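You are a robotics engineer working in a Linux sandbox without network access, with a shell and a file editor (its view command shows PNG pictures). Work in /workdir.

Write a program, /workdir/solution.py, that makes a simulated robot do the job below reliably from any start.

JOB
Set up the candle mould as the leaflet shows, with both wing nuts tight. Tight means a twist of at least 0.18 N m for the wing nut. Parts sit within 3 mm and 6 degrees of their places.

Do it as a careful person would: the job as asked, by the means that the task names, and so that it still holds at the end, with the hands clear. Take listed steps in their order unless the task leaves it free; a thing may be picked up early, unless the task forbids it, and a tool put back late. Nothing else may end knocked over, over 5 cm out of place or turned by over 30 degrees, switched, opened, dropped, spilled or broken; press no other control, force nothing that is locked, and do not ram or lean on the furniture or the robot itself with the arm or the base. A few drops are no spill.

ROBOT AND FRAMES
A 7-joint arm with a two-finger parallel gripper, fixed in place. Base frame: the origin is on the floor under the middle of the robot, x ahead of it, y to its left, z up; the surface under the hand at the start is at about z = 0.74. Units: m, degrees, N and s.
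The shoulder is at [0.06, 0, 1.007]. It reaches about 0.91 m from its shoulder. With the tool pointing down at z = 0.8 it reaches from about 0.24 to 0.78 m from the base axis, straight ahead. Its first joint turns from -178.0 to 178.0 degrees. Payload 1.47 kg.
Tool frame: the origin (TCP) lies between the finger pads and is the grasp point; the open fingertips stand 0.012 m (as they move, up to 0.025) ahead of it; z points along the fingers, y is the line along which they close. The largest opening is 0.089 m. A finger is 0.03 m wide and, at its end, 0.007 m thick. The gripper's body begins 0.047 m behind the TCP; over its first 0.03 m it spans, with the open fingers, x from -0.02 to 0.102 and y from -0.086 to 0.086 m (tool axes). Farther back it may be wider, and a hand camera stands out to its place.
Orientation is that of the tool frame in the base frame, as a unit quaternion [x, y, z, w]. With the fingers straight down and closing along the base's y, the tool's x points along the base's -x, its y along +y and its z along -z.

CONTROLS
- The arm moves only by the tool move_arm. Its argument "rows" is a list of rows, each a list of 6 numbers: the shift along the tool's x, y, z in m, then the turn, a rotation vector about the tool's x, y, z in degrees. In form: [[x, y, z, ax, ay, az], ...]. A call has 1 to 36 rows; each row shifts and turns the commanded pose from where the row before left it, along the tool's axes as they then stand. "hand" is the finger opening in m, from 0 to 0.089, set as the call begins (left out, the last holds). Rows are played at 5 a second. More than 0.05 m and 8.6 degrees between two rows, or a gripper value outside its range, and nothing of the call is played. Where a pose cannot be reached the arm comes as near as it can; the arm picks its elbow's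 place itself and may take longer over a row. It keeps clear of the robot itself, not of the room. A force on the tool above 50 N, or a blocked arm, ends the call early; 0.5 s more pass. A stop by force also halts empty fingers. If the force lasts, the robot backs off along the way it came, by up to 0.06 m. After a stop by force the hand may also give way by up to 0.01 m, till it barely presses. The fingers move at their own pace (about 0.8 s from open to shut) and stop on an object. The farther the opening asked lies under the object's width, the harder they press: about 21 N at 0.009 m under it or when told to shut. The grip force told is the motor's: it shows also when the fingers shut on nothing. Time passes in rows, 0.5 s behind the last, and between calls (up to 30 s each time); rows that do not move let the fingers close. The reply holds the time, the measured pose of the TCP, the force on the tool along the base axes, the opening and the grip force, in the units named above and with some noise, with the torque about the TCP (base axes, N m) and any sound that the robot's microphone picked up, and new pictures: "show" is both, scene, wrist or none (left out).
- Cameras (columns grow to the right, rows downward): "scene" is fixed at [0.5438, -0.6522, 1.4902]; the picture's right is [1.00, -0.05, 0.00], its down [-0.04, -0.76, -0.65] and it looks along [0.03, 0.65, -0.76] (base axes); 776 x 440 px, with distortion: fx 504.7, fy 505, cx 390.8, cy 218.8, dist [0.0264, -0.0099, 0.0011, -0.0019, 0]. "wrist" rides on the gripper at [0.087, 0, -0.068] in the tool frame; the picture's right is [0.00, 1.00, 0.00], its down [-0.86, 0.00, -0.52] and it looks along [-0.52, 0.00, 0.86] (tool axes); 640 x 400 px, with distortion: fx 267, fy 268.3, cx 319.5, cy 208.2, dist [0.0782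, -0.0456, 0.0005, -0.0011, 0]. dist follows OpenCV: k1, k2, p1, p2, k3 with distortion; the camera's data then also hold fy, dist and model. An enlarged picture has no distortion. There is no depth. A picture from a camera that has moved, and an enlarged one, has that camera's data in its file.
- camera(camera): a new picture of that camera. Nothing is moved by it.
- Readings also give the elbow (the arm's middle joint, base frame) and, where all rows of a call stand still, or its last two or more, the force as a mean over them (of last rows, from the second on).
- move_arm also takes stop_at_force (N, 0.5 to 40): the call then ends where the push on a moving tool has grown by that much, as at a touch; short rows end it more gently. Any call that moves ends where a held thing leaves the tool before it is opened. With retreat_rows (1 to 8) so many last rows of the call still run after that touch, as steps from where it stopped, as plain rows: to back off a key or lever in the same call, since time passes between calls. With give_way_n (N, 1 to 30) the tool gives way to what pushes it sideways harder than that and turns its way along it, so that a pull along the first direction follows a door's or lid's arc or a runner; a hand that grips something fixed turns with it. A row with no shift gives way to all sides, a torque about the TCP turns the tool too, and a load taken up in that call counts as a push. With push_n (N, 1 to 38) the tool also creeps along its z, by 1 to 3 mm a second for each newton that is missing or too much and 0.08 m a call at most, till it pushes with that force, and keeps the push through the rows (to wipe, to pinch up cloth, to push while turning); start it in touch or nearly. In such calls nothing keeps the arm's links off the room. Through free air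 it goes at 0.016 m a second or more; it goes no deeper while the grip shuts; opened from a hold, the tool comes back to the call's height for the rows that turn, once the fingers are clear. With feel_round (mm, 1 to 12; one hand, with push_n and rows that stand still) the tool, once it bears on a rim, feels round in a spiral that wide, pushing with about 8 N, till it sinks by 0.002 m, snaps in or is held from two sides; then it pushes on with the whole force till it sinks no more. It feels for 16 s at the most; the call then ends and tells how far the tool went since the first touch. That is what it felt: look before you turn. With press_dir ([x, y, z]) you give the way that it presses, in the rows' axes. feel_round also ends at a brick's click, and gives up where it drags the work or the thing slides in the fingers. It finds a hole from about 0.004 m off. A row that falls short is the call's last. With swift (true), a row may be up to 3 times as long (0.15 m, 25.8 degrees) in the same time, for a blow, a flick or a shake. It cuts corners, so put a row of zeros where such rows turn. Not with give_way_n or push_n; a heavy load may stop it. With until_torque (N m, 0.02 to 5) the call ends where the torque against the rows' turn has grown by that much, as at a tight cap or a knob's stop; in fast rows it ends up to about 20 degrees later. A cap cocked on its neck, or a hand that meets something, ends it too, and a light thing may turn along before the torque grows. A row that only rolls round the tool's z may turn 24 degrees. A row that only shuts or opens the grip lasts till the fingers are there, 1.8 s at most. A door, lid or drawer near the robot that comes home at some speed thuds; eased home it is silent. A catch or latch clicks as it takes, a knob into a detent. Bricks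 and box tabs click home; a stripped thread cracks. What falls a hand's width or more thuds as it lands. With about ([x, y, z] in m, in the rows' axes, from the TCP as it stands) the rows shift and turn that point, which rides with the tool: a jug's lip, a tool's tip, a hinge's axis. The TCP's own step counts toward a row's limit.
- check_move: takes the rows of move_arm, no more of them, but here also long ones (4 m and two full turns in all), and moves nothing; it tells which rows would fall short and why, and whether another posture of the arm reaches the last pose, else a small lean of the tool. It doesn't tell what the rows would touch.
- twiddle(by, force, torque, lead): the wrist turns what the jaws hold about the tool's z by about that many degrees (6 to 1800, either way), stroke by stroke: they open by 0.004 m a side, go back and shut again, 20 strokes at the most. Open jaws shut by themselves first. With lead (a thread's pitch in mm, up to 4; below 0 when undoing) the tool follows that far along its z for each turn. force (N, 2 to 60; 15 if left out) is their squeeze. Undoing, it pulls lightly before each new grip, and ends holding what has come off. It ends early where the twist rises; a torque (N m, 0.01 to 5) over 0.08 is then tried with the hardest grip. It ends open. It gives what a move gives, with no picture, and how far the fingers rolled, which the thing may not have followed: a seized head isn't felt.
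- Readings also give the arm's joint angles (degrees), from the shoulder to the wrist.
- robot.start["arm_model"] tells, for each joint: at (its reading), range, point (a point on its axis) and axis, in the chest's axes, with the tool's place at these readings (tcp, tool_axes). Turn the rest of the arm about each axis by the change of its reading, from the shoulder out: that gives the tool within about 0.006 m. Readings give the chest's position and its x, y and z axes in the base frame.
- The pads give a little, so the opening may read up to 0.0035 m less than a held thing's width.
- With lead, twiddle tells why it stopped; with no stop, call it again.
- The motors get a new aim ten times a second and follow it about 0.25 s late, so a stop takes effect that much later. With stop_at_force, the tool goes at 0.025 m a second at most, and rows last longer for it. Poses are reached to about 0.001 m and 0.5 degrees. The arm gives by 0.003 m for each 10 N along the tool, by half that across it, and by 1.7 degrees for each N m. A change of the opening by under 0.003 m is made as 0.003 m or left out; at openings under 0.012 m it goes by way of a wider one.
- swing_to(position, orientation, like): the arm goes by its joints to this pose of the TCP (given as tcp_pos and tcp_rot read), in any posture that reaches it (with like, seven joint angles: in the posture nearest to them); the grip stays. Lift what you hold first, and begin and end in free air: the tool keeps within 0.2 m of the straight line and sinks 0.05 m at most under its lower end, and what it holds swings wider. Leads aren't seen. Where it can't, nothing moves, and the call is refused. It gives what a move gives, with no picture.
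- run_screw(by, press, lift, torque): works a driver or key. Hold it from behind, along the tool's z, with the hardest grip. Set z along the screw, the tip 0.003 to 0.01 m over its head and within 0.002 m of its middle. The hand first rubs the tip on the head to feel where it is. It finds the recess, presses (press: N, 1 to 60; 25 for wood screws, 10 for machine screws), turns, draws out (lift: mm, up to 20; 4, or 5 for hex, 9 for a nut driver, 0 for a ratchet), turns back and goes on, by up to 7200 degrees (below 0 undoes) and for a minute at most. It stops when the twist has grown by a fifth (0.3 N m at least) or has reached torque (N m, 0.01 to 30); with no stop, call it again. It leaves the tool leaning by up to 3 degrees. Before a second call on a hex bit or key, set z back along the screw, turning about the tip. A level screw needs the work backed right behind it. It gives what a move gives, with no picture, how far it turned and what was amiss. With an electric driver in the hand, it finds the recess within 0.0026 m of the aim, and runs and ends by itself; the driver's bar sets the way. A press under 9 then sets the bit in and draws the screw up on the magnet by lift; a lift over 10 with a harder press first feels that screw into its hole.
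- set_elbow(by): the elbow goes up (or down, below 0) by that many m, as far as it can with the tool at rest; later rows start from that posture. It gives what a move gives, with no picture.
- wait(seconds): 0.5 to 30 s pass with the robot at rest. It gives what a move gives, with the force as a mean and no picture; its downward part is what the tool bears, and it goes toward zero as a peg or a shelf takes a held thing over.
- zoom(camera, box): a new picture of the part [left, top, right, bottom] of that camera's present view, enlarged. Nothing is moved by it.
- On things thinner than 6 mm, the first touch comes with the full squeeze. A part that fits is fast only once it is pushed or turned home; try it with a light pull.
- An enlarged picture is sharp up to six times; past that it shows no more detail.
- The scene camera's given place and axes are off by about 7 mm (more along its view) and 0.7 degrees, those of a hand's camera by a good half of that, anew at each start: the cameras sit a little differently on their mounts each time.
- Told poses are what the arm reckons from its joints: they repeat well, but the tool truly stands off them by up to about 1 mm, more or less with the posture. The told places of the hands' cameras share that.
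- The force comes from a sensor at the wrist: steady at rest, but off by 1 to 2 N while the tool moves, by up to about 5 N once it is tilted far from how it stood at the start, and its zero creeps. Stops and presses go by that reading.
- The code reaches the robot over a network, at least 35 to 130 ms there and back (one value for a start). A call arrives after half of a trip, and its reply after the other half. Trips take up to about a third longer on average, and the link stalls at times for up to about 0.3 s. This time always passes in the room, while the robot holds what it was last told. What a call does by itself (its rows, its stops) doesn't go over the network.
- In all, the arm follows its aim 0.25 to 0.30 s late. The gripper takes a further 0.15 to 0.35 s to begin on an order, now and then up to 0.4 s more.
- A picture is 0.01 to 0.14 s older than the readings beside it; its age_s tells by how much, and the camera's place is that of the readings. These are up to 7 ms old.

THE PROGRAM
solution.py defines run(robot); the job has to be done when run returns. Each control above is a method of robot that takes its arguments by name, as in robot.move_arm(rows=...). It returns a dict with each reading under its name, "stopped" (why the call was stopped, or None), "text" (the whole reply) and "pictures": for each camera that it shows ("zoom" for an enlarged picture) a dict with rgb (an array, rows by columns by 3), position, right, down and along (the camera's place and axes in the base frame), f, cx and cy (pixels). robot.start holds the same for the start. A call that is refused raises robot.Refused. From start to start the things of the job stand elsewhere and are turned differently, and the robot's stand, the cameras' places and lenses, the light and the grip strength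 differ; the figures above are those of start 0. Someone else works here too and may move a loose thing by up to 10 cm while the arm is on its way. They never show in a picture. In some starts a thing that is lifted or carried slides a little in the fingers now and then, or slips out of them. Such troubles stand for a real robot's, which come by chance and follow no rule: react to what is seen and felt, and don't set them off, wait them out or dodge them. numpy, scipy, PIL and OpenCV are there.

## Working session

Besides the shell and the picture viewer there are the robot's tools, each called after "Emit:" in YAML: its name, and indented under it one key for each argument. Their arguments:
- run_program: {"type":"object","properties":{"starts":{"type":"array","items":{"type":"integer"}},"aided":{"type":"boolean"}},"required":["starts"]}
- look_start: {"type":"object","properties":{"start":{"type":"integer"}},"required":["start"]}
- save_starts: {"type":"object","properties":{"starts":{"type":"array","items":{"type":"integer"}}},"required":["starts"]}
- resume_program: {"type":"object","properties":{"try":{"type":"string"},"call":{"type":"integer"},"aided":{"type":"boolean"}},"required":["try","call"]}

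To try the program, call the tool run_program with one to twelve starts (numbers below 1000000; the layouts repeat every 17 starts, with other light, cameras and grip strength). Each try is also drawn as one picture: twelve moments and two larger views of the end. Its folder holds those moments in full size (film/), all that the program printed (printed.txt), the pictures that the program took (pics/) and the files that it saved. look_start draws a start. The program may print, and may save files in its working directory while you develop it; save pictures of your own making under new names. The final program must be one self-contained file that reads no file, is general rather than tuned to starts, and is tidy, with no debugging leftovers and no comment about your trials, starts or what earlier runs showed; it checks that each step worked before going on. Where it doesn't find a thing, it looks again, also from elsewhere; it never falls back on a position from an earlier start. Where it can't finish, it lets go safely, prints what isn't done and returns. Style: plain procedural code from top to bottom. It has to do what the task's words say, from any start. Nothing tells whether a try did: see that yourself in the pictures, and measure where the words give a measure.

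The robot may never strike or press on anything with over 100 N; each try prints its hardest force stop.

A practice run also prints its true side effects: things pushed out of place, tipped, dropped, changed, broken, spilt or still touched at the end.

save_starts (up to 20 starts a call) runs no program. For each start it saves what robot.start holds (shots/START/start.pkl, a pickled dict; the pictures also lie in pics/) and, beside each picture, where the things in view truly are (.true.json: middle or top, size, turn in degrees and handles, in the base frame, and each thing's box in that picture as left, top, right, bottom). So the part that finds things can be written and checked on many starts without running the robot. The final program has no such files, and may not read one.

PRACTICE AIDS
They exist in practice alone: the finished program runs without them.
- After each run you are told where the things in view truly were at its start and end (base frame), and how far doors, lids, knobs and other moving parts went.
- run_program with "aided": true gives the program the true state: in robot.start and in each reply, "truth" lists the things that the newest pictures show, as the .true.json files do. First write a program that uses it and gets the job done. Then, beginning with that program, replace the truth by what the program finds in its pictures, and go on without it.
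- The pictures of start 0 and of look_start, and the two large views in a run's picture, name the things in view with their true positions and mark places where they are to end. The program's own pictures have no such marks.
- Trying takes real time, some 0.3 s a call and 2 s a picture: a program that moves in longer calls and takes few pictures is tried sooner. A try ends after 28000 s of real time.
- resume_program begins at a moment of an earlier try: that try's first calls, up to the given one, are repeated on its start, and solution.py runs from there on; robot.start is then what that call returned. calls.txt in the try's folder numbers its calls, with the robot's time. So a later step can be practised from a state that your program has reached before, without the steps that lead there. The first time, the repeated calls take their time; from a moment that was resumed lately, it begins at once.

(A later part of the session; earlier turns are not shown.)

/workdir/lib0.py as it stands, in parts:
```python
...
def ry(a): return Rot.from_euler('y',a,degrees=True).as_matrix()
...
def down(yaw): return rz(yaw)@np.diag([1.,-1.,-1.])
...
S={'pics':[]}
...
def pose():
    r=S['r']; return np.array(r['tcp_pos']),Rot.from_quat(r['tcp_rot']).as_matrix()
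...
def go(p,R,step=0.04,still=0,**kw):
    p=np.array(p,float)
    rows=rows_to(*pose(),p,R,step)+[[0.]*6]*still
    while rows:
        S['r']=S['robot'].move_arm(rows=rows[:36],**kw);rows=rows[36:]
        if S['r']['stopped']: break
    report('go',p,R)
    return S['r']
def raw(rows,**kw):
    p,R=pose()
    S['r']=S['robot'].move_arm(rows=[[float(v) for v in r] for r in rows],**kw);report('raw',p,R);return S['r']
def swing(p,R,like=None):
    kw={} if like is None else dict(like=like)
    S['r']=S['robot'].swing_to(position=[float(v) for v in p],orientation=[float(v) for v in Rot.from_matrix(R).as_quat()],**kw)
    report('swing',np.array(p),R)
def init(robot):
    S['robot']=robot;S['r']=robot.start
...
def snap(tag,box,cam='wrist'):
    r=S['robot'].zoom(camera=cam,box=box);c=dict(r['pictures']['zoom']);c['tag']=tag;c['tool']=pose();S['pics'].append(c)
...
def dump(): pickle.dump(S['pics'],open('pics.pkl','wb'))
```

View /workdir/pics/m.png

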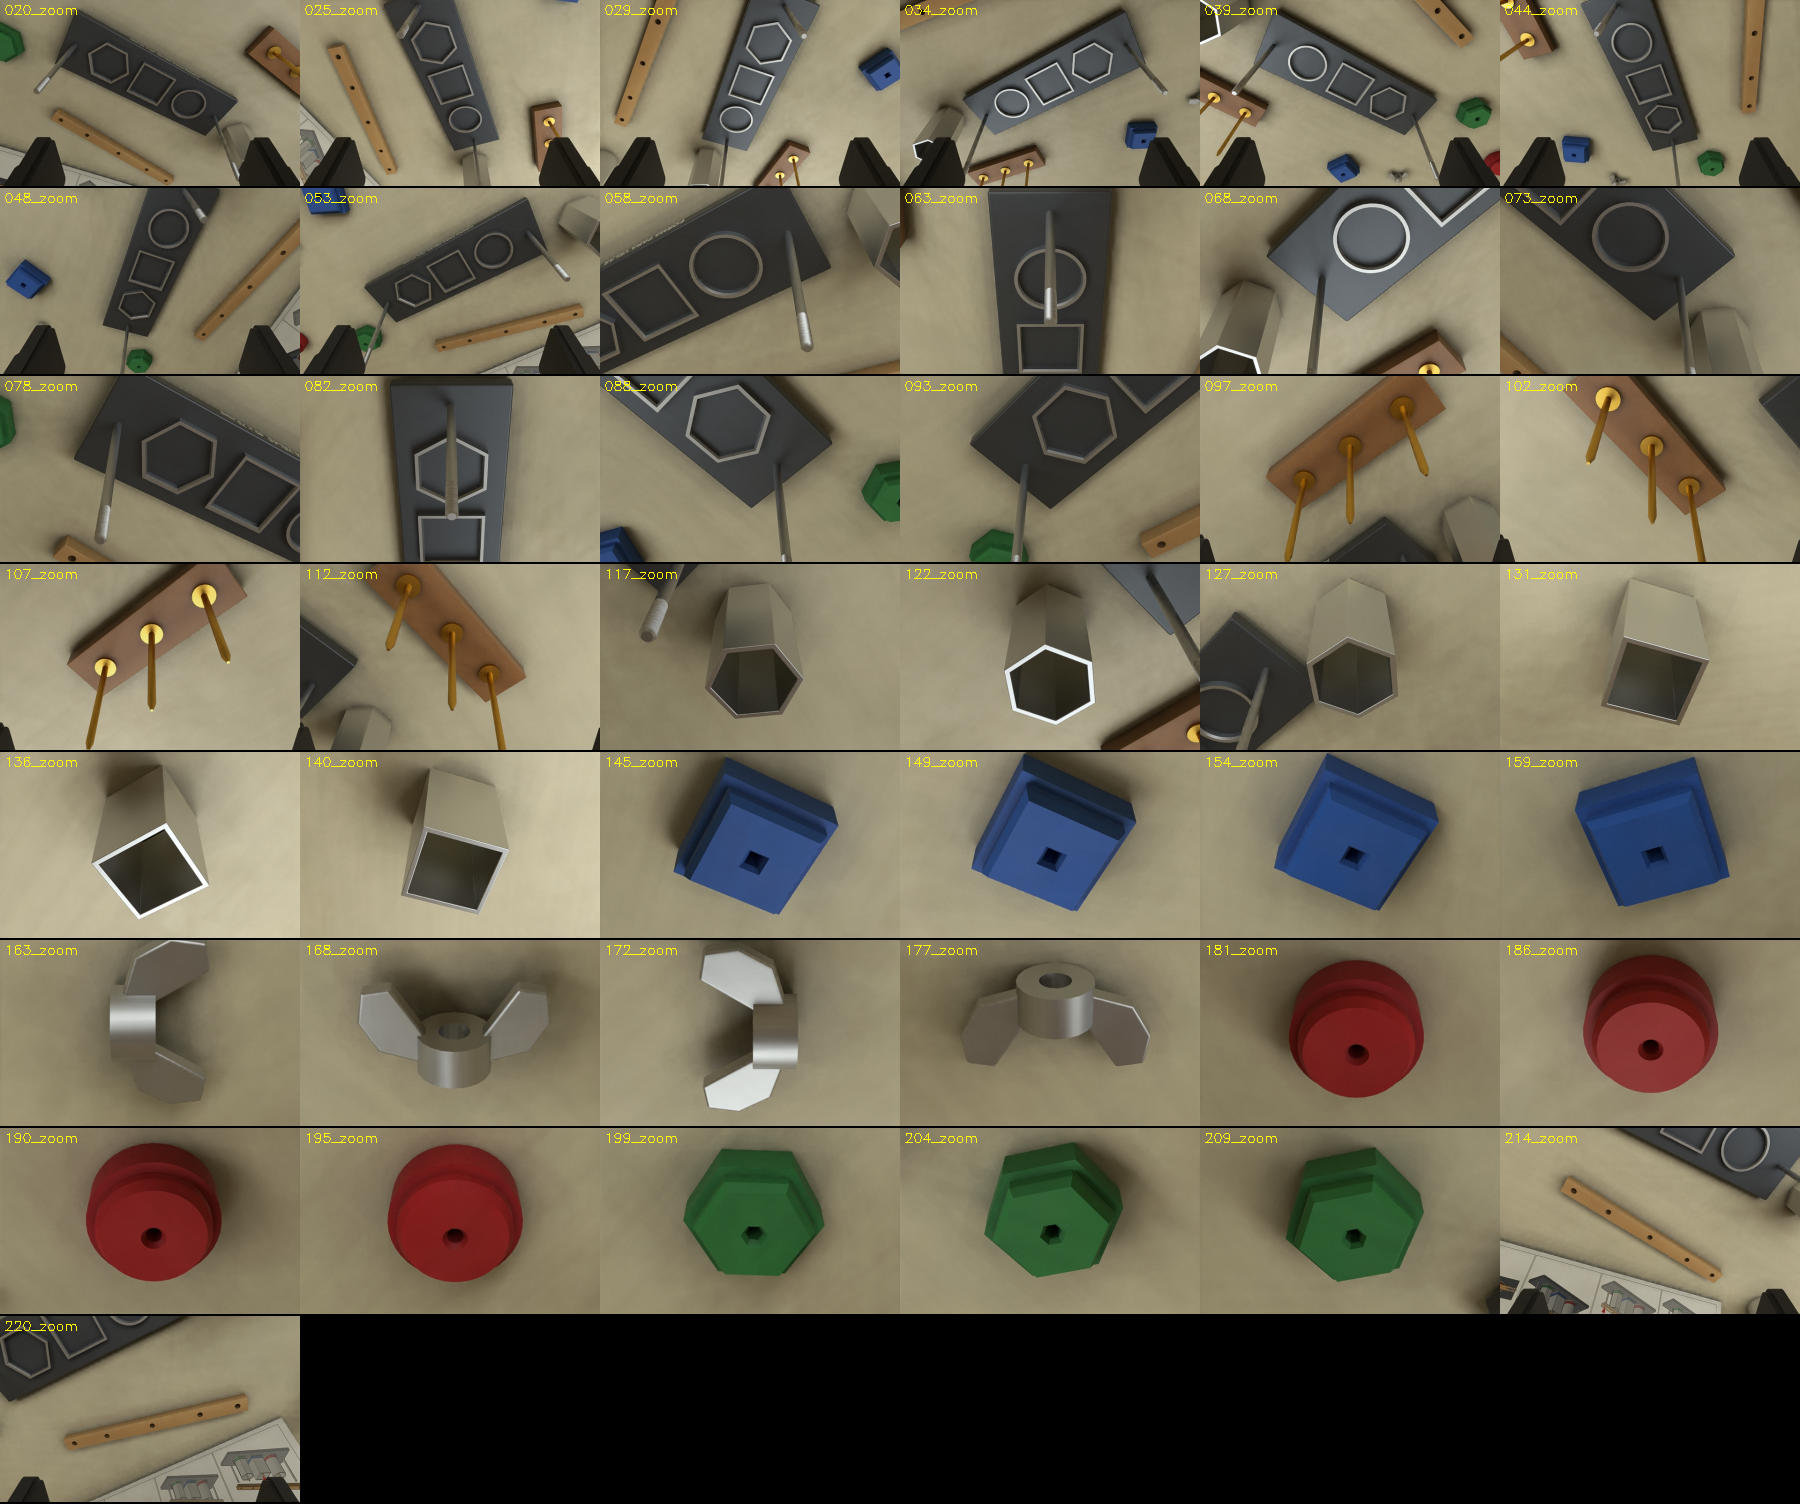

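```bash
cd /workdir
cat > vis0.py <<'E'
import numpy as np, cv2
from scipy.spatial.transform import Rotation as Rot
def lathe(profile,n,at=(0,0,0)):
    k=1/np.cos(np.pi/n) if n<=6 else 1.
    a=(np.arange(n)+(0.5 if n==4 else 0))*2*np.pi/n
    V=np.array([[k*r*np.cos(t),k*r*np.sin(t),z] for r,z in profile for t in a])+at
    m=len(profile)
    F=[[i*n+j,i*n+(j+1)%n,((i+1)%m)*n+(j+1)%n,((i+1)%m)*n+j] for i in range(m) for j in range(n)]
    return V,np.array(F)
def box(lo,hi):
    V=np.array([[x,y,z] for z in (lo[2],hi[2]) for x,y in ((lo[0],lo[1]),(hi[0],lo[1]),(hi[0],hi[1]),(lo[0],hi[1]))])
    return V,np.array([[3,2,1,0],[4,5,6,7],[0,1,5,4],[1,2,6,5],[2,3,7,6],[3,0,4,7]])
def slab(outline,half):
    n=len(outline);V=np.array([[x,y,z] for y in (-half,half) for x,z in outline])
    F=[[j,j+n,(j+1)%n+n,(j+1)%n] for j in range(n)]
    F+=[[0,j,j+1,j+1] for j in range(1,n-1)]+[[n,n+j+1,n+j,n+j] for j in range(1,n-1)]
    return V,np.array(F)
def verts(pieces): return np.vstack([p[0] for p in pieces])
def mesh(pieces,scale=1e-3):
    V=verts(pieces)*scale;off=np.cumsum([0]+[len(p[0]) for p in pieces]);F=np.vstack([p[1]+o for p,o in zip(pieces,off)])
    N=np.cross(V[F[:,2]]-V[F[:,0]],V[F[:,3]]-V[F[:,1]]);l=np.linalg.norm(N,axis=1);ok=l>1e-12;F=F[ok];N=N[ok]/l[ok,None]
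    d={}
    for i,f in enumerate(F):
        for a,b in zip(f,np.roll(f,-1)):
            if np.linalg.norm(V[a]-V[b])>1e-6: d.setdefault((min(a,b),max(a,b)),[]).append(i)
    E=np.array([[*k,v[0],v[-1]] for k,v in d.items()])
    return dict(V=V,F=F,N=N,E=E,sharp=(N[E[:,2]]*N[E[:,3]]).sum(1)<np.cos(np.radians(25)))
def hidden(m,eye,P):
    V,F,N=m['V'],m['F'],m['N'];h=((eye-V[F[:,0]])*N).sum(1);F,N,h=F[h>0],N[h>0],h[h>0]
    D=P-eye;inside=(D@N.T+h)<-1.5e-4
    for i in range(4): inside&=D@np.cross(V[F[:,i]]-eye,V[F[:,(i+1)%4]]-eye).T<=1e-14
    return inside.any(1)
def project(c,P):
    q=(P-c['p'])@c['R'];return q[...,:2]/q[...,2:]*c['f']+[c['cx'],c['cy']]
def samples(m,p,R,c,gap=4,others=()):
    eye=(c['p']-p)@R;V,E=m['V'],m['E'];front=((eye-V[m['F'][:,0]])*m['N']).sum(1)>0
    a,b=front[E[:,2]],front[E[:,3]];E=E[(a!=b)|(a&b&m['sharp'])]
    U=project(c,V@R.T+p);L=np.linalg.norm(U[E[:,0]]-U[E[:,1]],axis=1)
    s=np.concatenate([[0],np.cumsum(np.minimum(L,2000))]);at=np.arange(gap/2,s[-1],gap);i=np.searchsorted(s,at)-1
    t=((at-s[i])/(s[i+1]-s[i]))[:,None];E=E[i];P=V[E[:,0]]*(1-t)+V[E[:,1]]*t
    u=project(c,P@R.T+p);T=U[E[:,1]]-U[E[:,0]];T/=np.linalg.norm(T,axis=1)[:,None]
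    H,W=c['img'].shape[:2];ok=(u[:,0]>4)&(u[:,1]>4)&(u[:,0]<W-5)&(u[:,1]<H-5)
    ok[ok]=~hidden(m,eye,P[ok])
    for mo,po,Ro in others: ok[ok]=~hidden(mo,(c['p']-po)@Ro,(P[ok]@R.T+p-po)@Ro)
    return dict(a=E[ok,0],b=E[ok,1],t=t[ok],P=P[ok],u=u[ok],n=T[ok][:,::-1]*[1,-1])
def prep(rgb): return cv2.GaussianBlur(np.log(rgb.astype(np.float32)+25),(0,0),0.9)
def match(c,s,reach):
    k=np.arange(-reach-2,reach+3);u,n=s['u'],s['n'];tang=n[:,::-1]*[1,-1];prof=0
    for o in (-2,0,2):
        xy=(u[:,None]+k[None,:,None]*n[:,None]+o*tang[:,None]).astype(np.float32)
        prof=prof+cv2.remap(c['img'],xy[...,0],xy[...,1],cv2.INTER_LINEAR,borderMode=cv2.BORDER_REPLICATE)/3
    g=np.linalg.norm(prof[:,2:]-prof[:,:-2],axis=2)/2;mid=g[:,1:-1];kk=k[2:-2]
    peak=(mid>=g[:,:-2])&(mid>g[:,2:]);st=mid/(mid+0.025)
    j=np.argmax(peak*st*np.exp(-0.5*(kk/(0.6*reach))**2),1);i=np.arange(len(u))
    l,m_,r=g[i,j],g[i,j+1],g[i,j+2];d=kk[j]+np.clip(0.5*(l-r)/np.minimum(l-2*m_+r,-1e-9),-.5,.5)
    return u+d[:,None]*n,peak[i,j]*st[i,j]*(m_>0.008)
E
cat > measure.py <<'E'
import pickle,sys,json
from vis0 import *
P=pickle.load(open('runs/007_start0/pics.pkl','rb'))
def rz(a): return Rot.from_euler('z',a,degrees=True).as_matrix()
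def rx(a): return Rot.from_euler('x',a,degrees=True).as_matrix()
try: saved=json.load(open('dims.json'))
except: saved={}
D=dict(bl=135,bw=42.5,bh=12,sp=69,st=120,sr=3,sh=139,sc=1,rim_h=4,ri4=23.7,ro4=26.5,ri6=23.7,ro6=26.5,ri32=23.2,ro32=26.,
 f4=23,f6=23,f32=22.5,fh=14,p4=20,p6=20,p32=19.6,ph=21,ch=1.5,sealh=25,hr=2.6,hc=4,hd=2,
 to4=23,ti4=20.5,to6=23,ti6=20.5,th=80,
 pr=2.3,cr=9,c0=12,c1=14,pt=100,ptop=106,ptr=0.8,blh=16,psp=50,
 Bl=133,Bw=10,Bh=14,Bs=120,Bp=69,Br=3.7,Bq=3.5,
 nr=8,nh=10,nb=3.2,nw=1.5,x0=6.5,z0=2,x1=17,z1=8,x2=20,z2=14,x3=18.5,z3=20,x4=12.5,z4=19,x5=6.5,z5=10)
D.update(saved.get('D',{}))
def rim(d,n,x): a,b=d[f'ri{n}'],d[f'ro{n}'];return lathe([(a,d['bh']),(b,d['bh']),(b,d['bh']+d['rim_h']),(a,d['bh']+d['rim_h'])],n,(x,0,0))
def base(d): return [box((-d['bl'],-d['bw'],0),(d['bl'],d['bw'],d['bh'])),rim(d,32,-d['sp']),rim(d,4,0),rim(d,6,d['sp'])]+[lathe([(0,d['bh']),(d['sr'],d['bh']),(d['sr'],d['sh']-d['sc']),(d['sr']-d['sc']*.6,d['sh']),(0,d['sh'])],24,(s*d['st'],0,0)) for s in(-1,1)]
def seal(n): return lambda d:[lathe([(d['hr'],0),(d[f'f{n}'],0),(d[f'f{n}'],d['fh']),(d[f'p{n}'],d['fh']),(d[f'p{n}'],d['ph']),(d[f'p{n}']-d['ch'],d['sealh']),(d['hc'],d['sealh']),(d['hr'],d['sealh']-d['hd'])],n)]
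def tube(n): return lambda d:[lathe([(d[f'ti{n}'],0),(d[f'to{n}'],0),(d[f'to{n}'],d['th']),(d[f'ti{n}'],d['th'])],n)]
def pins(d): return [box((-75,-22,0),(75,22,d['blh']))]+[lathe([(0,d['c0']),(d['cr'],d['c0']),(d['cr'],d['c1']),(d['pr'],d['c1']),(d['pr'],d['pt']),(d['ptr'],d['ptop']),(0,d['ptop'])],24,(s*d['psp'],0,4)) for s in(-1,0,1)]
def hole(r,h,x): V,F=lathe([(r,h-.01),(r+.01,h-.01),(r+.01,h+.01),(r,h+.01)],24,(x,0,0));return V,F
def bridge(d): return [box((-d['Bl'],-d['Bw'],0),(d['Bl'],d['Bw'],d['Bh']))]+[hole(d[r],d['Bh'],x) for r,x in (('Br',-d['Bs']),('Bq',-d['Bp']),('Bq',0),('Bq',d['Bp']),('Br',d['Bs']))]
def nut(d):
    o=[(d[f'x{i}'],d[f'z{i}']) for i in range(6)]
    V,F=slab(o,d['nw']);pcs=[lathe([(d['nb'],0),(d['nr'],0),(d['nr'],d['nh']),(d['nb'],d['nh'])],32),(V,F),(V*[-1,-1,1],F)]
    return [((V-[0,0,10])@rx(90).T+[0,0,8],F) for V,F in pcs]
OBJ={'base':(base,[.655,0,.74,-90]),'pins':(pins,[.531,.17,.74,85]),'hextube':(tube(6),[.673,.188,.74,22]),'sqtube':(tube(4),[.599,.434,.74,152]),
'sqseal':(seal(4),[.481,-.086,.74,-27]),'rseal':(seal(32),[.644,-.338,.74,0]),'hexseal':(seal(6),[.705,-.207,.74,88]),'bridge':(bridge,[.812,.023,.74,-100]),'nut1':(nut,[.514,-.195,.74,124])}
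X={k:np.array(saved.get('X',{}).get(k,v[1]),float) for k,v in OBJ.items()}
he=np.array(saved.get('he',np.zeros(6)));pe=np.array(saved.get('pe',np.zeros((len(P),3))))
for c in P: c['img']=prep(c['rgb']);c['R0']=np.array([c['right'],c['down'],c['along']]).T;c['obj']='base' if c['tag'].startswith('base') else c['tag']
def cam(c,he,e):
    return dict(c,p=c['position']+c['tool'][1]@he[:3]*1e-3+e*1e-3,R=c['R0']@Rot.from_rotvec(he[3:],degrees=True).as_matrix())
FING=mesh([box((-17,s*44.3-(14 if s<0 else 0),-50),(17,s*44.3+(14 if s>0 else 0),14)) for s in(-1,1)])
def fit(objs,keys,reaches,free_he=True,free_pe=True):
    global he,pe
    idx=[i for i,c in enumerate(P) if c['obj'] in objs]
    for reach in reaches:
        M={o:mesh(OBJ[o][0](D)) for o in objs};obs=[]
        for i in idx:
            c=cam(P[i],he,pe[i]);x=X[c['obj']];s=samples(M[c['obj']],x[:3],rz(x[3]),c,others=[(FING,*c['tool'])]);s['q'],s['w']=match(c,s,reach);obs.append(s)
        def unpack(v):
            d=dict(D);d.update(zip(keys,v[:len(keys)]));k=len(keys)
            xs={o:v[k+4*j:k+4*j+4]*[1e-3,1e-3,1e-3,1] for j,o in enumerate(objs)};k+=4*len(objs)
            return d,xs,v[k:k+6],v[k+6:].reshape(-1,3)
        def res(v):
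            d,xs,h,e=unpack(v);V={o:verts(OBJ[o][0](d))*1e-3@rz(xs[o][3]).T+xs[o][:3] for o in objs};out=[]
            for j,(i,s) in enumerate(zip(idx,obs)):
                c=cam(P[i],h,e[j]);W=V[c['obj']];out.append(((project(c,W[s['a']]*(1-s['t'])+W[s['b']]*s['t'])-s['q'])*s['n']).sum(1))
            return np.concatenate(out)
        v=np.concatenate([[D[k] for k in keys],*[X[o]*[1e3,1e3,1e3,1] for o in objs],he,pe[idx].ravel()])
        pw=np.concatenate([np.full(len(keys),1.),*[[.01,.01,1,.01]]*len(objs),np.full(6,1 if free_he else 1e8),np.full(3*len(idx),100 if free_pe else 1e8)]);v0=v.copy();v0[-3*len(idx):]*=0 if free_pe else 1
        r=res(v);J=np.array([(res(v+1e-3*e)-r)/1e-3 for e in np.eye(len(v))]).T;w0=np.concatenate([s['w'] for s in obs]);dv=np.zeros(len(v))
        for _ in range(5):
            w=w0/(1+((r+J@dv)/max(0.6,reach/4))**2)
            dv=-np.linalg.solve(J.T@(J*w[:,None])+np.diag(pw),J.T@(w*r)+pw*(v-v0))
        d,xs,he,e=unpack(v+dv);D.update(d);X.update(xs);pe[idx]=e
    print(objs,'med',np.median(abs(r[w0>0])).round(2),{k:round(D[k],2) for k in keys},{o:X[o].round(4).tolist() for o in objs},'he',he.round(2),'pe',pe[idx].std(0).round(2))
def show(idx,out,nc=3):
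    ims=[]
    for i in idx:
        c=cam(P[i],he,pe[i]);x=X[c['obj']];s=samples(mesh(OBJ[c['obj']][0](D)),x[:3],rz(x[3]),c,gap=5,others=[(FING,*c['tool'])]);a=np.zeros((400,640,3),np.uint8);b=c['rgb'][:400,:640,::-1];a[:b.shape[0],:b.shape[1]]=255*(b/255.)**.7
        for u in s['u']: a[int(round(u[1])),int(round(u[0]))]=(0,255,255) 
        ims.append(a)
    cv2.imwrite(out,np.vstack([np.hstack(ims[i:i+nc]) for i in range(0,len(ims),nc)]))
def save(): json.dump(dict(D=D,X={k:v.tolist() for k,v in X.items()},he=he.tolist(),pe=pe.tolist()),open('dims.json','w'))
E
cat > m1.py <<'E'
from measure import *
fit(['base'],[],[20,14,10,8,6],free_pe=False)
fit(['base'],'bh sp st sr sh rim_h ri4 ro4 ri6 ro6 ri32 ro32 bl bw'.split(),[8,6,5,4,4,3,3])
save();show([3,8,9,10,12,14],'pics/m.png',2)
E
time python3 m1.py
```

```text
['base'] med 1.05 {} {'base': [0.6548, 0.0013, 0.7468, -89.9377]} he [-0.68 -1.27 -3.97 -0.47 -0.03 -0.14] pe [0. 0. 0.]
['base'] med 0.42 {'bh': np.float64(11.92), 'sp': np.float64(68.02), 'st': np.float64(119.05), 'sr': np.float64(2.87), 'sh': np.float64(135.87), 'rim_h': np.float64(6.22), 'ri4': np.float64(24.36), 'ro4': np.float64(27.09), 'ri6': np.float64(24.4), 'ro6': np.float64(27.09), 'ri32': np.float64(24.4), 'ro32': np.float64(27.11), 'bl': np.float64(134.51), 'bw': np.float64(42.06)} {'base': [0.655, 0.0013, 0.748, -89.8858]} he [-1.92 -1.39 -2.95 -0.53 -0.01 -0.26] pe [0.11 0.08 0.09]
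real	0m3.360s
user	0m5.708s
sys	0m0.216s
```

View /workdir/pics/m.png

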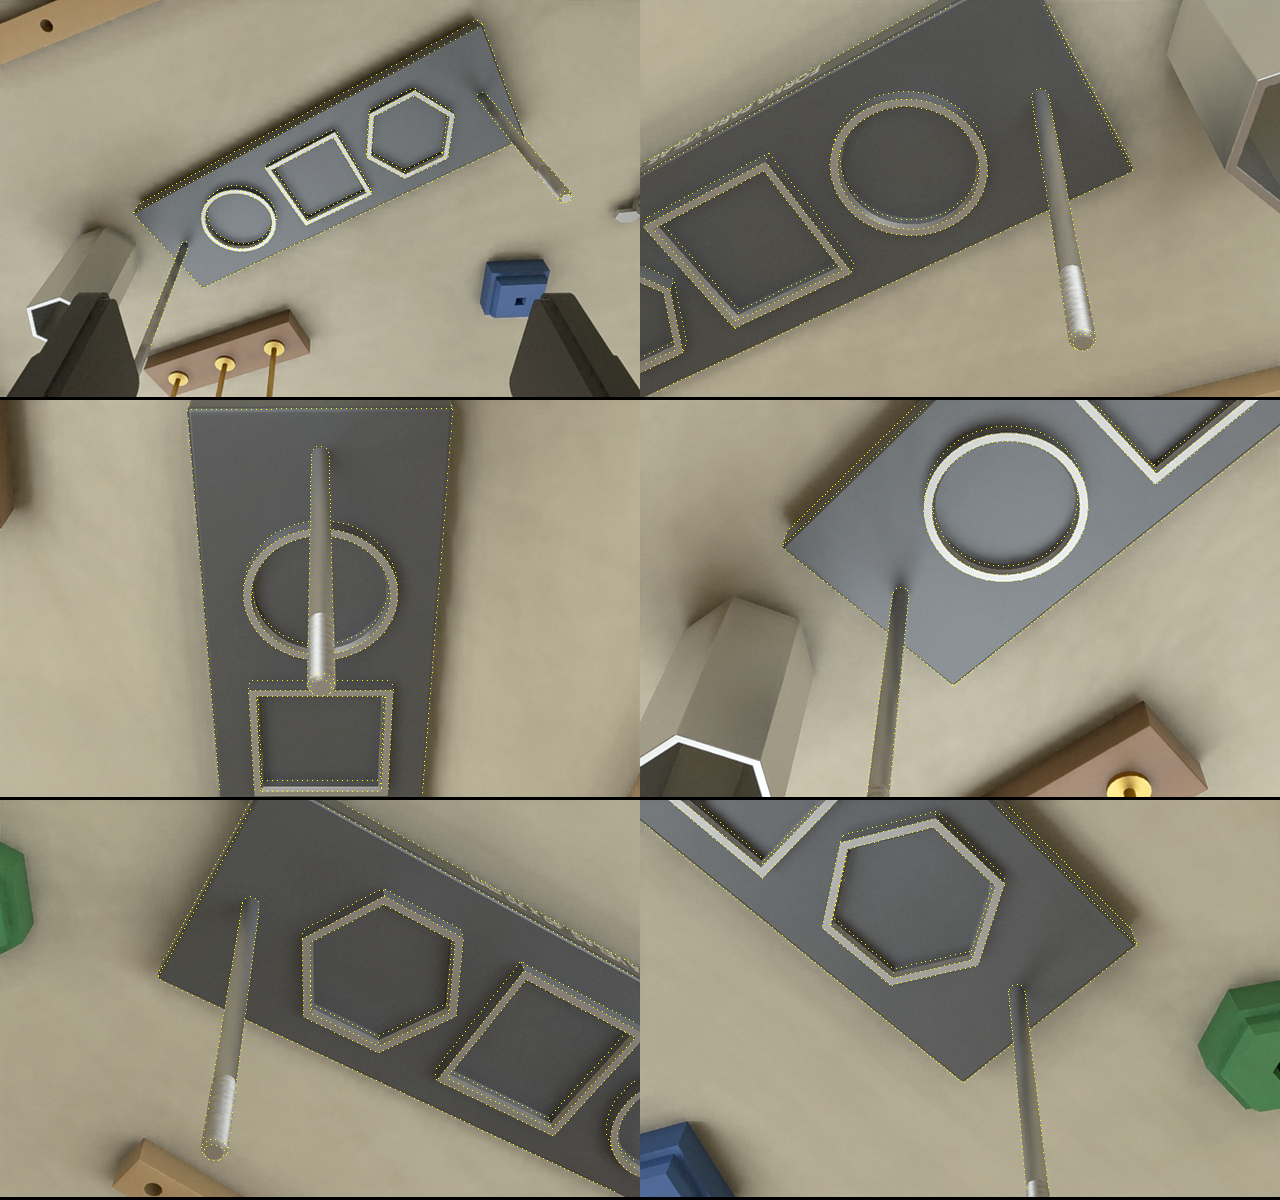

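```bash
cd /workdir; sed -i 's/{k:round(D\[k\],2) for k in keys}/{k:float(round(D[k],2)) for k in keys}/; s/\*\[\[.01,.01,1,.01\]\]\*len(objs)/*[[.01,.01,ZW.get(o,1e8),.01] for o in objs]/; s/^def cam(/ZW={"base":.01}\ndef cam(/' measure.py; cat > m2.py <<'E'
from measure import *
import measure as m
for o in OBJ:
    if o!='base': X[o][2]=0.74
m.he[2]+=7;X['base'][2]-=0.007
fit(['base'],[],[6,4,3],free_pe=False)
for o in ['sqseal','rseal','hexseal','hextube','sqtube','pins','bridge','nut1']: fit([o],[],[30,20,14,10,8],False,False)
ob=['sqseal','rseal','hexseal']
fit(ob,'f4 f6 f32 fh p4 p6 p32 ph ch hr hc hd'.split(),[14,10,8,6,5,4,4,3,3],False)
fit(['hextube','sqtube'],'to4 ti4 to6 ti6 th'.split(),[8,6,5,4,4,3,3],False)
fit(['pins'],'pr cr c0 c1 pt ptop ptr blh psp'.split(),[8,6,5,4,4,3,3],False)
fit(['bridge'],'Bs Bp Br Bq Bl Bw'.split(),[8,6,5,4,4,3,3],False)
fit(['nut1'],'nr nh nb nw x0 z0 x1 z1 x2 z2 x3 z3 x4 z4 x5 z5'.split(),[20,14,10,8,6,5,4,4,3,3],False)
save();show([16,19,20,24,26,27,30,31,32,34,38,41],'pics/m.png',3)
E
time python3 m2.py
```

```text
['base'] med 0.27 {} {'base': [0.655, 0.0013, 0.7429, -89.8882]} he [-1.96 -1.38  2.12 -0.53 -0.02 -0.26] pe [0.11 0.08 0.09]
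['sqseal'] med 2.28 {} {'sqseal': [0.4806, -0.0856, 0.74, -26.677]} he [-1.96 -1.38  2.12 -0.52 -0.02 -0.26] pe [0. 0. 0.]
['rseal'] med 1.77 {} {'rseal': [0.6441, -0.3371, 0.74, -1.7203]} he [-1.96 -1.38  2.12 -0.52 -0.02 -0.26] pe [0. 0. 0.]
['hexseal'] med 2.27 {} {'hexseal': [0.706, -0.2058, 0.74, 87.6194]} he [-1.96 -1.38  2.12 -0.52 -0.02 -0.26] pe [0. 0. 0.]
['hextube'] med 0.89 {} {'hextube': [0.672, 0.1893, 0.74, 21.8488]} he [-1.96 -1.38  2.12 -0.52 -0.02 -0.26] pe [0. 0. 0.]
['sqtube'] med 0.77 {} {'sqtube': [0.5989, 0.4351, 0.74, 152.5256]} he [-1.96 -1.38  2.12 -0.52 -0.02 -0.26] pe [0. 0. 0.]
['pins'] med 0.48 {} {'pins': [0.5309, 0.1701, 0.74, 84.6603]} he [-1.96 -1.38  2.12 -0.52 -0.02 -0.26] pe [0. 0. 0.]
['bridge'] med 0.27 {} {'bridge': [0.8122, 0.0247, 0.74, -100.1563]} he [-1.96 -1.38  2.12 -0.52 -0.02 -0.26] pe [0. 0. 0.]
['nut1'] med 2.17 {} {'nut1': [0.5136, -0.1946, 0.74, 124.5662]} he [-1.96 -1.39  2.12 -0.52 -0.02 -0.26] pe [0. 0. 0.]
['sqseal', 'rseal', 'hexseal'] med 0.26 {'f4': 22.95, 'f6': 22.98, 'f32': 22.98, 'fh': 15.88, 'p4': 19.6, 'p6': 19.63, 'p32': 19.64, 'ph': 20.83, 'ch': 1.99, 'hr': 2.73, 'hc': 4.13, 'hd': 2.1} {'sqseal': [0.4807, -0.0855, 0.74, -26.5154], 'rseal': [0.6441, -0.3371, 0.74, -1.9464], 'hexseal': [0.706, -0.2058, 0.74, 87.8203]} he [-1.96 -1.39  2.12 -0.52 -0.02 -0.26] pe [0.21 0.24 0.09]
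['hextube', 'sqtube'] med 0.32 {'to4': 22.89, 'ti4': 20.13, 'to6': 22.91, 'ti6': 20.09, 'th': 79.46} {'hextube': [0.6719, 0.1894, 0.74, 21.8199], 'sqtube': [0.5988, 0.4352, 0.74, 152.5857]} he [-1.96 -1.39  2.12 -0.52 -0.02 -0.26] pe [0.05 0.04 0.06]
['pins'] med 0.2 {'pr': 2.38, 'cr': 9.0, 'c0': 11.44, 'c1': 14.4, 'pt': 99.25, 'ptop': 105.28, 'ptr': 0.73, 'blh': 15.35, 'psp': 50.07} {'pins': [0.5309, 0.1701, 0.74, 84.6686]} he [-1.96 -1.39  2.12 -0.52 -0.02 -0.26] pe [0.17 0.15 0.07]
['bridge'] med 0.16 {'Bs': 118.94, 'Bp': 67.99, 'Br': 3.42, 'Bq': 3.38, 'Bl': 132.71, 'Bw': 9.98} {'bridge': [0.8122, 0.0246, 0.74, -100.1512]} he [-1.96 -1.39  2.12 -0.52 -0.02 -0.26] pe [0.08 0.05 0.03]
['nut1'] med 0.43 {'nr': 8.0, 'nh': 9.07, 'nb': 3.32, 'nw': 2.2, 'x0': 6.3, 'z0': 2.48, 'x1': 15.83, 'z1': 5.39, 'x2': 19.6, 'z2': 12.05, 'x3': 18.66, 'z3': 18.72, 'x4': 13.19, 'z4': 19.59, 'x5': 6.14, 'z5': 8.67} {'nut1': [0.5141, -0.1942, 0.74, 124.2284]} he [-1.96 -1.39  2.12 -0.52 -0.02 -0.26] pe [0.13 0.27 0.09]
real	0m4.538s
user	0m7.800s
sys	0m0.172s
```

View /workdir/pics/m.png

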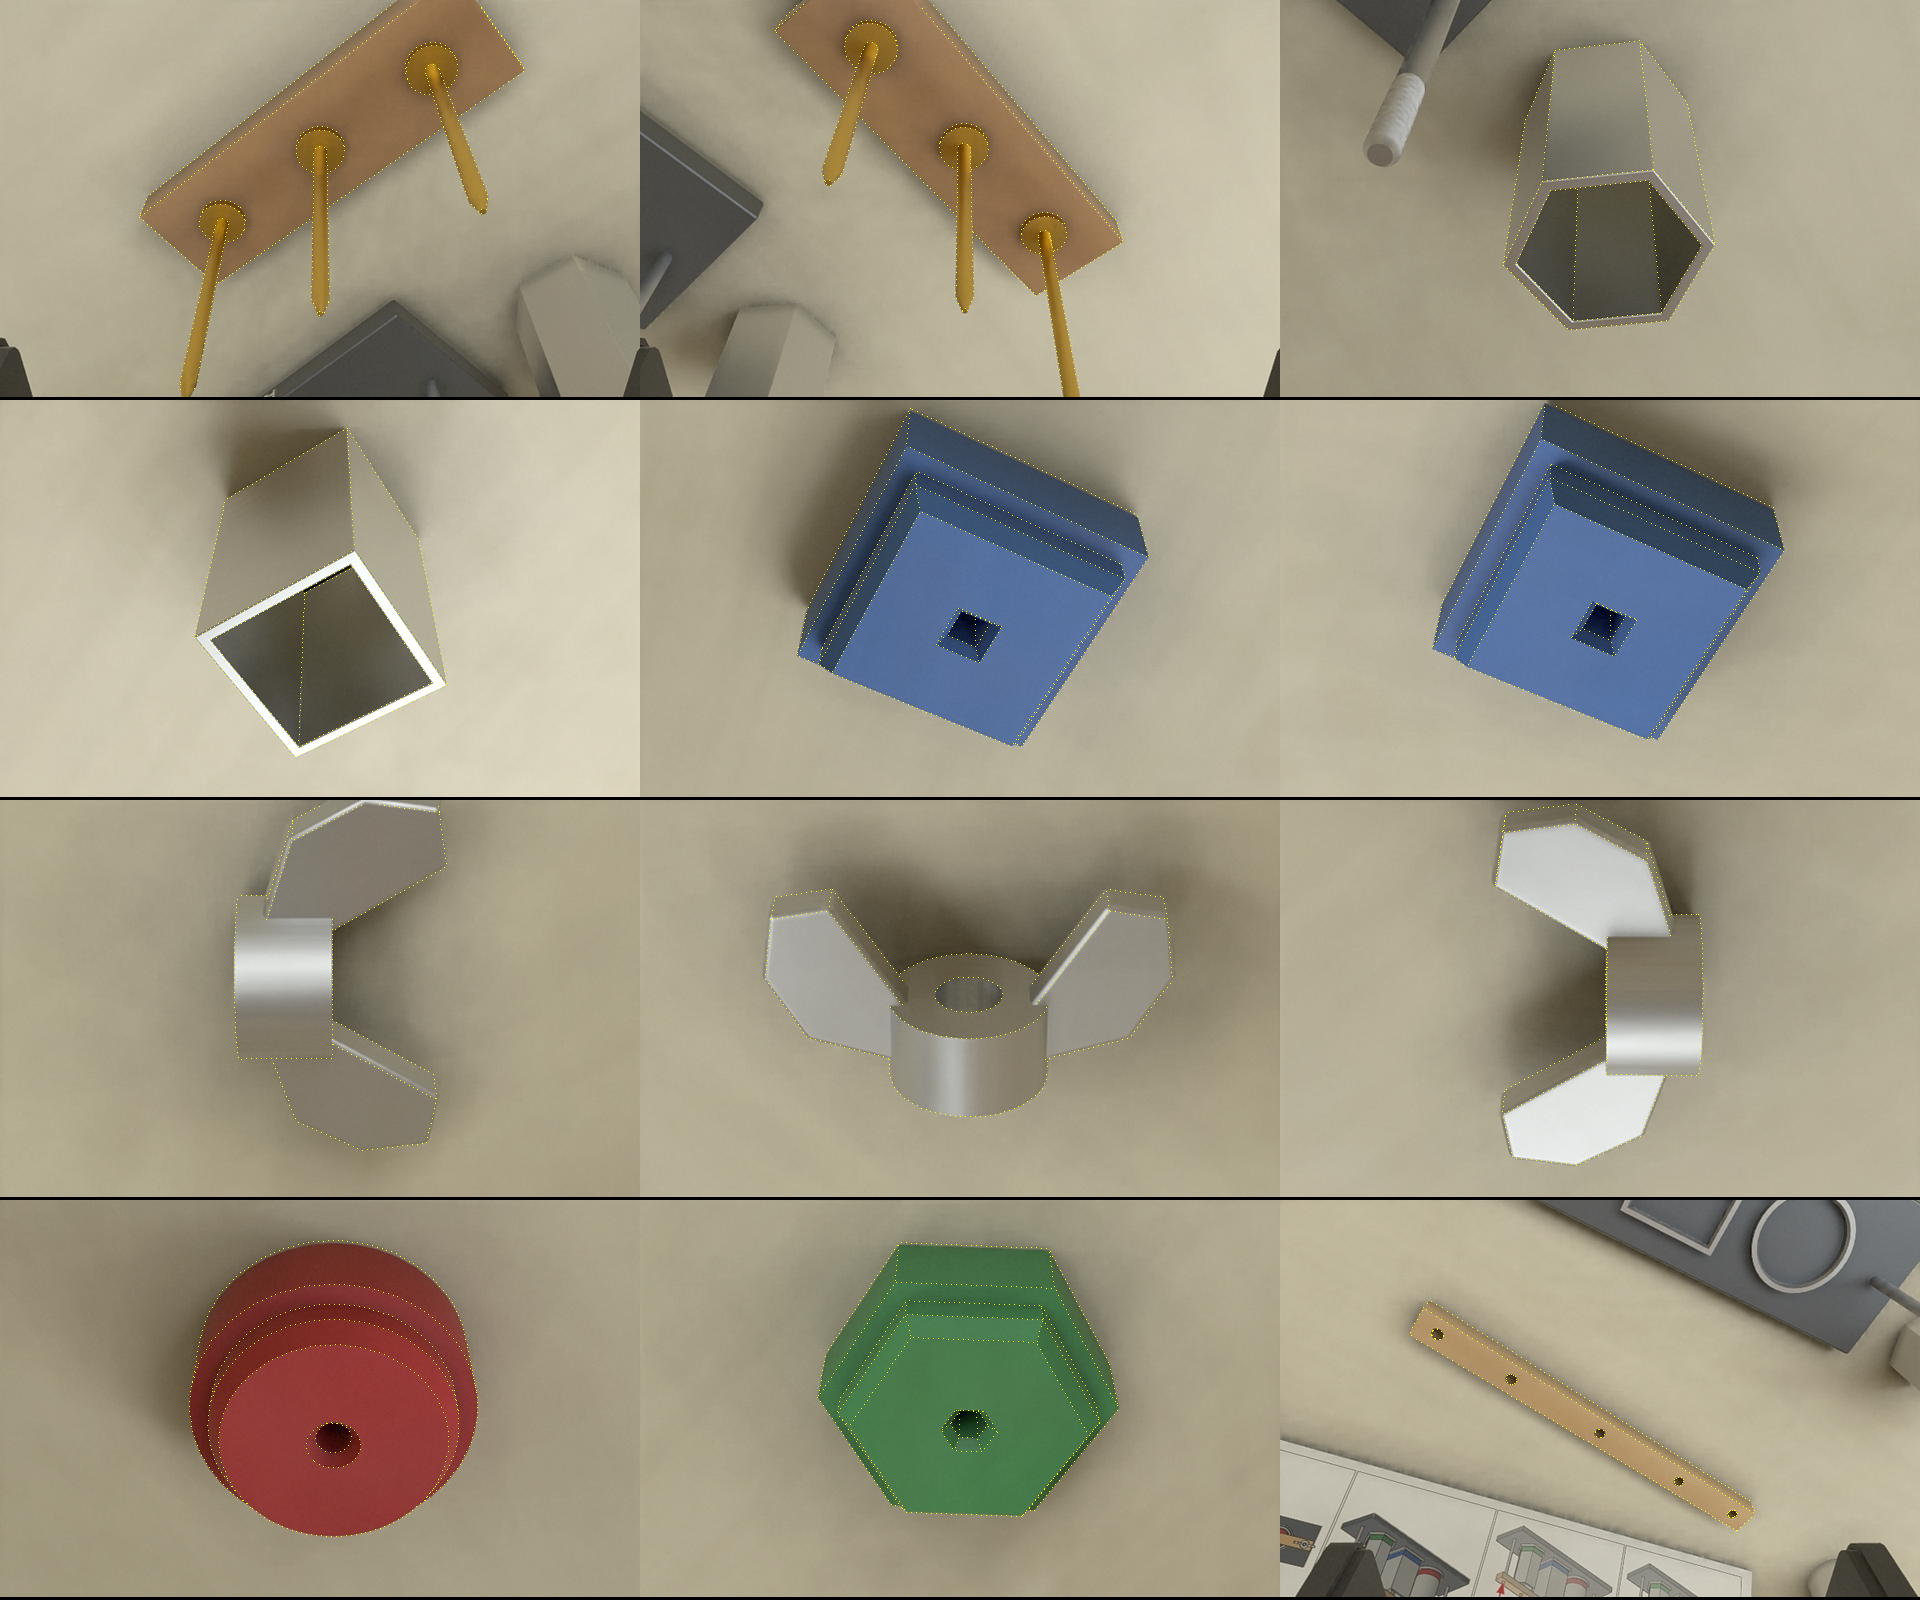

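```bash
cd /workdir
cat >> lib0.py <<'E'
def tip(w): return 0.012+np.sqrt(0.055**2-(w/2-0.009)**2)-0.042
def hand(w,n=1): return raw([[0]*6]*n,hand=w)
def fine(p,R,tol=0.0004):
    p=np.array(p,float)
    for k in range(4):
        go(p,R,still=2)
        if np.linalg.norm((pose()[0]-p)[:2])<tol: break
        if k<3: go(p+[0,0,0.004],R)
def sink(d,f):
    R=pose()[1];n=int(np.ceil(d/0.004));r=raw([[*(R.T@[0,0,-d/n]),0,0,0]]*n,stop_at_force=f);print('   z',pose()[0][2].round(4),[l for l in r['text'].split('\n') if l.split(':')[0] not in KNOWN]);return r
KNOWN=('time','tcp_pos','tcp_rot','ft_force','torque','gripper_width','grip_force','joint angles','elbow','chest position','chest axes',"joints allow a turn about the tool's z of")
def up(z,**kw): p,R=pose();go([p[0],p[1],z],R,**kw)
def truth(*names):
    r=S['robot'].camera(camera='scene')
    for t in r.get('truth',[]):
        if any(n in t['name'] for n in names): print('   T',t['name'],t['centre'],t['yaw'],t['tilt'],t['foot_top_z'])
def szoom(p,half):
    c=S['sc'];d=np.array(p)-c['position']
    u=c['cx']+c['f']*d@c['right']/(d@c['along']);v=c['cy']+c['f']*d@c['down']/(d@c['along'])
    snap('scene',[int(u-half*1.76),int(v-half),int(u+half*1.76),int(v+half)],'scene')
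np.set_printoptions(suppress=True)
E
cat lib0.py > solution.py; cat >> solution.py <<'E'
def pick(xy,yaw,z,w,wo,top=0.95,press=0.012):
    go([*xy,top],down(yaw),hand=wo);fine([*xy,z],down(yaw));hand(max(0,w-press));hand(max(0,w-press),2);up(z+0.03);snap('held',[160,200,480,400]);up(top)
def run(robot):
    init(robot);S['sc']=robot.start['pictures']['scene']
    swing([0.5,0,1.05],down(0),[0,0,0,100,0,78,0])
    # square seal
    z=0.74+0.0085+tip(0.046)
    pick([0.4807,-0.0855],-26.5,z,0.046,0.062)
    go([0.655,0.001,0.95],down(0));fine([0.655,0.001,z+0.015+0.012],down(0));snap('over',[160,200,480,400])
    sink(0.02,5);truth('square seal');sink(0.004,10);truth('square seal');hand(0.056);up(0.95);truth('square seal')
    # hex seal
    pick([0.706,-0.2058],87.8,z,0.046,0.062)
    go([0.655,-0.067,0.95],down(90));go([0.655,-0.067,0.85],down(90));R=down(90)@ry(-10)
    print(R[:,2]);fine([0.655,-0.067,z+0.015+0.03],down(90));szoom([0.655,-0.1,0.85],50);fine([0.655,-0.067,z+0.015+0.012],down(90));
    sink(0.02,5);szoom([0.655,-0.1,0.85],50);hand(0.056);up(0.95);truth('six-sided seal')
    for xy,seat in (([0.5309,0.1701],0.001),([0.5309-0.0046,0.1701-0.0498],-0.067)):
        z=0.84
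        pick(xy,85+90-180 if 0 else 85-180+90,z,0.005,0.03,top=1.0)
        go([0.655,seat,1.0],down(0));fine([0.655,seat,z+0.036+0.005],down(0));snap('over',[160,130,480,330])
        sink(0.025,4);truth('pin');sink(0.004,8);hand(0.03);up(1.0);truth('pin')
    z=0.82
    pick([0.5988,0.4352],152.6-180,z,0.046,0.062,top=0.93)
    go([0.5,0.3,1.0],down(0));go([0.655,0.001,1.0],down(0));fine([0.655,0.001,z+0.04+0.006],down(0));snap('over',[160,130,480,330])
    sink(0.025,4);truth('square mould');sink(0.006,10);truth('square mould');hand(0.056);up(1.0);truth('square mould')
    pick([0.6719,0.1894],21.8+60,z,0.046,0.062,top=1.0)
    go([0.655,-0.067,1.0],down(90));fine([0.655,-0.067,z+0.04+0.006],down(90));snap('over',[160,130,480,330])
    sink(0.025,4);truth('six-sided mould');sink(0.006,10);hand(0.056);up(1.0);truth('six-sided mould','base')
    dump()
E
```

```text
(no output)
```

Emit:
run_program:
  starts: [0]
  aided: true

```text
start 0: the program ran to its end; ended at 182 s after 149 calls; force stops 0; side effects: none; picture: runs/008_start0/film.png
truly, at the start (base frame, m): round seal middle [0.644, -0.338, 0.752], turned -49.0 degrees; round mould tube middle [0.863, 0.264, 0.78], turned -135.0 degrees; wick pin middle [0.536, 0.219, 0.797], turned 85.0 degrees; square seal middle [0.481, -0.086, 0.752], turned -27.0 degrees; square mould tube middle [0.599, 0.434, 0.78], turned 152.0 degrees; wick pin middle [0.531, 0.17, 0.797], turned 85.0 degrees; six-sided seal middle [0.705, -0.207, 0.752], turned 88.0 degrees; six-sided mould tube middle [0.673, 0.188, 0.78], turned 22.0 degrees; wick pin middle [0.527, 0.12, 0.797], turned 85.0 degrees; wick bridge middle [0.812, 0.023, 0.747], turned -100.0 degrees; wing nut middle [0.551,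 -0.304, 0.748], turned 125.0 degrees; wing nut middle [0.514, -0.195, 0.748], turned 124.0 degrees; mould base middle [0.655, 0.0, 0.81], turned -90.0 degrees; pin block middle [0.531, 0.17, 0.748], turned -95.0 degrees
truly, at the end (base frame, m): round seal middle [0.644, -0.338, 0.752], turned -49.0 degrees; round mould tube middle [0.863, 0.264, 0.78], turned -135.0 degrees; wick pin middle [0.536, 0.219, 0.797], turned 84.0 degrees; square seal middle [0.655, 0.0, 0.768], turned 0.0 degrees; square mould tube middle [0.655, 0.0, 0.811], turned -180.0 degrees; wick pin middle [0.655, 0.001, 0.821], turned 90.0 degrees; six-sided seal middle [0.655, -0.068, 0.768], turned 90.0 degrees; six-sided mould tube middle [0.656, -0.068, 0.811], turned 30.0 degrees; wick pin middle [0.655, -0.068, 0.821], turned 89.0 degrees; wick bridge middle [0.812, 0.023, 0.747], turned -100.0 degrees; wing nut middle [0.551, -0.304, 0.748], turned 125.0 degrees; wing nut middle [0.514, -0.195, 0.748], turned 124.0 degrees; mould base middle [0.655, 0.0, 0.81], turned -90.0 degrees; pin block middle [0.531, 0.169, 0.748], turned -96.0 degrees; leaflet middle [0.998, -0.007, 0.873], turned -85.0 degrees
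9 20.9 [7, 42, 13, 80, -10, 57, -58] [  0.568 -64.3  ]
raw [0.6713 0.1891 0.82  ] err [0. 0. 0.] [0. 0. 0.] None [0.3, 0.0, 0.5] 0.0459 21.2 [7, 42, 13, 80, -10, 57, -58] [  0.568 -64.3  ]
go [0.6713 0.1891 0.85  ] err [ 0.3 -0.2  0. ] [0. 0. 0.] None [0.4, -0.2, -0.4] 0.0459 21.1 [7, 40, 13, 79, -10, 61, -58] [  0.573 -64.325]
go [0.6716 0.1889 1.    ] err [-0.8  0.   0.1] [0. 0. 0.] None [0.2, -0.1, -0.2] 0.0459 21.0 [8, 36, 14, 60, -8, 83, -60] [  0.614 -64.304]
go [ 0.655 -0.067  1.   ] err [ 0.8  0.2 -0.5] [ 0.16 -0.    0.  ] None [0.1, 0.0, -0.8] 0.0459 20.6 [-14, 25, 11, 78, -4, 76, -93] [  0.576 -96.397]
go [ 0.655 -0.067  0.866] err [ 0.6 -0.3 -0.4] [-0.32 -0.16  0.49] None [0.1, 0.1, -0.8] 0.0459 21.4 [-15, 30, 10, 92, -6, 57, -92] [  0.533 -96.934]
go [ 0.655 -0.067  0.87 ] err [ 0.6  0.4 -0.3] [ 0.24 -0.24  0.  ] None [0.2, -0.2, -1.0] 0.0459 21.0 [-15, 30, 10, 92, -6, 57, -92] [  0.534 -96.38 ]
go [ 0.655 -0.067  0.866] err [-0.6 -0.7  0.6] [0.16 0.16 0.  ] None [-0.1, -0.1, -0.8] 0.0459 20.7 [-15, 30, 10, 92, -6, 57, -92] [  0.534 -96.498]
go [ 0.655 -0.067  0.87 ] err [ 0.6  0.5 -0.4] [-0.32  0.32  0.  ] None [0.0, -0.1, -0.8] 0.0459 20.9 [-14, 30, 10, 91, -6, 58, -92] [  0.536 -96.37 ]
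go [ 0.655 -0.067  0.866] err [-0.2 -0.2  0.2] [ 0.16 -0.32  0.  ] None [0.0, 0.1, -0.7] 0.0459 21.4 [-15, 30, 10, 93, -6, 56, -92] [  0.532 -96.445]
raw [ 0.6548 -0.0672  0.8662] err [  0.3  -0.2 -14.5] [-0.    0.16  0.  ] stopped in row 6: the force on the tool changed by as much as was asked; the commanded pose now lies on the row's line, as far along as the tool got [0.0, 0.1, -0.9] 0.0459 20.6 [-15, 31, 10, 93, -6, 55, -92] [  0.53  -96.461]
   z 0.8517 ["stopped in row 6: the force on the tool changed by as much as was asked; the commanded pose now lies on the row's line, as far along as the tool got"]
   T six-sided mould tube [0.655, -0.068, 0.812] 30.0 1 [0.772, 0.852]
raw [ 0.6551 -0.0674  0.8517] err [ 0.3  0.  -0.4] [ 0.08  0.08 -0.08] None [-3.4, 0.2, 7.7] 0.0459 20.6 [-15, 31, 10, 93, -6, 55, -92] [  0.531 -96.377]
   z 0.8513 []
raw [ 0.6554 -0.0674  0.8513] err [-0.1  0.   0.1] [-0.08 -0.08  0.08] None [0.0, 0.0, 0.2] 0.0555 0.1 [-15, 31, 10, 93, -6, 55, -92] [  0.53  -96.459]
go [ 0.6553 -0.0674  1.    ] err [-0.9  1.  -5.8] [0. 0. 0.] None [0.1, 0.1, -0.5] 0.0555 0.0 [-15, 25, 11, 79, -4, 75, -93] [  0.572 -96.374]
   T six-sided mould tube [0.656, -0.068, 0.811] 30.0 0 [0.771, 0.852]
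   T mould base [0.655, 0.0, 0.81] -90.0 0 [0.74, 0.879]
```

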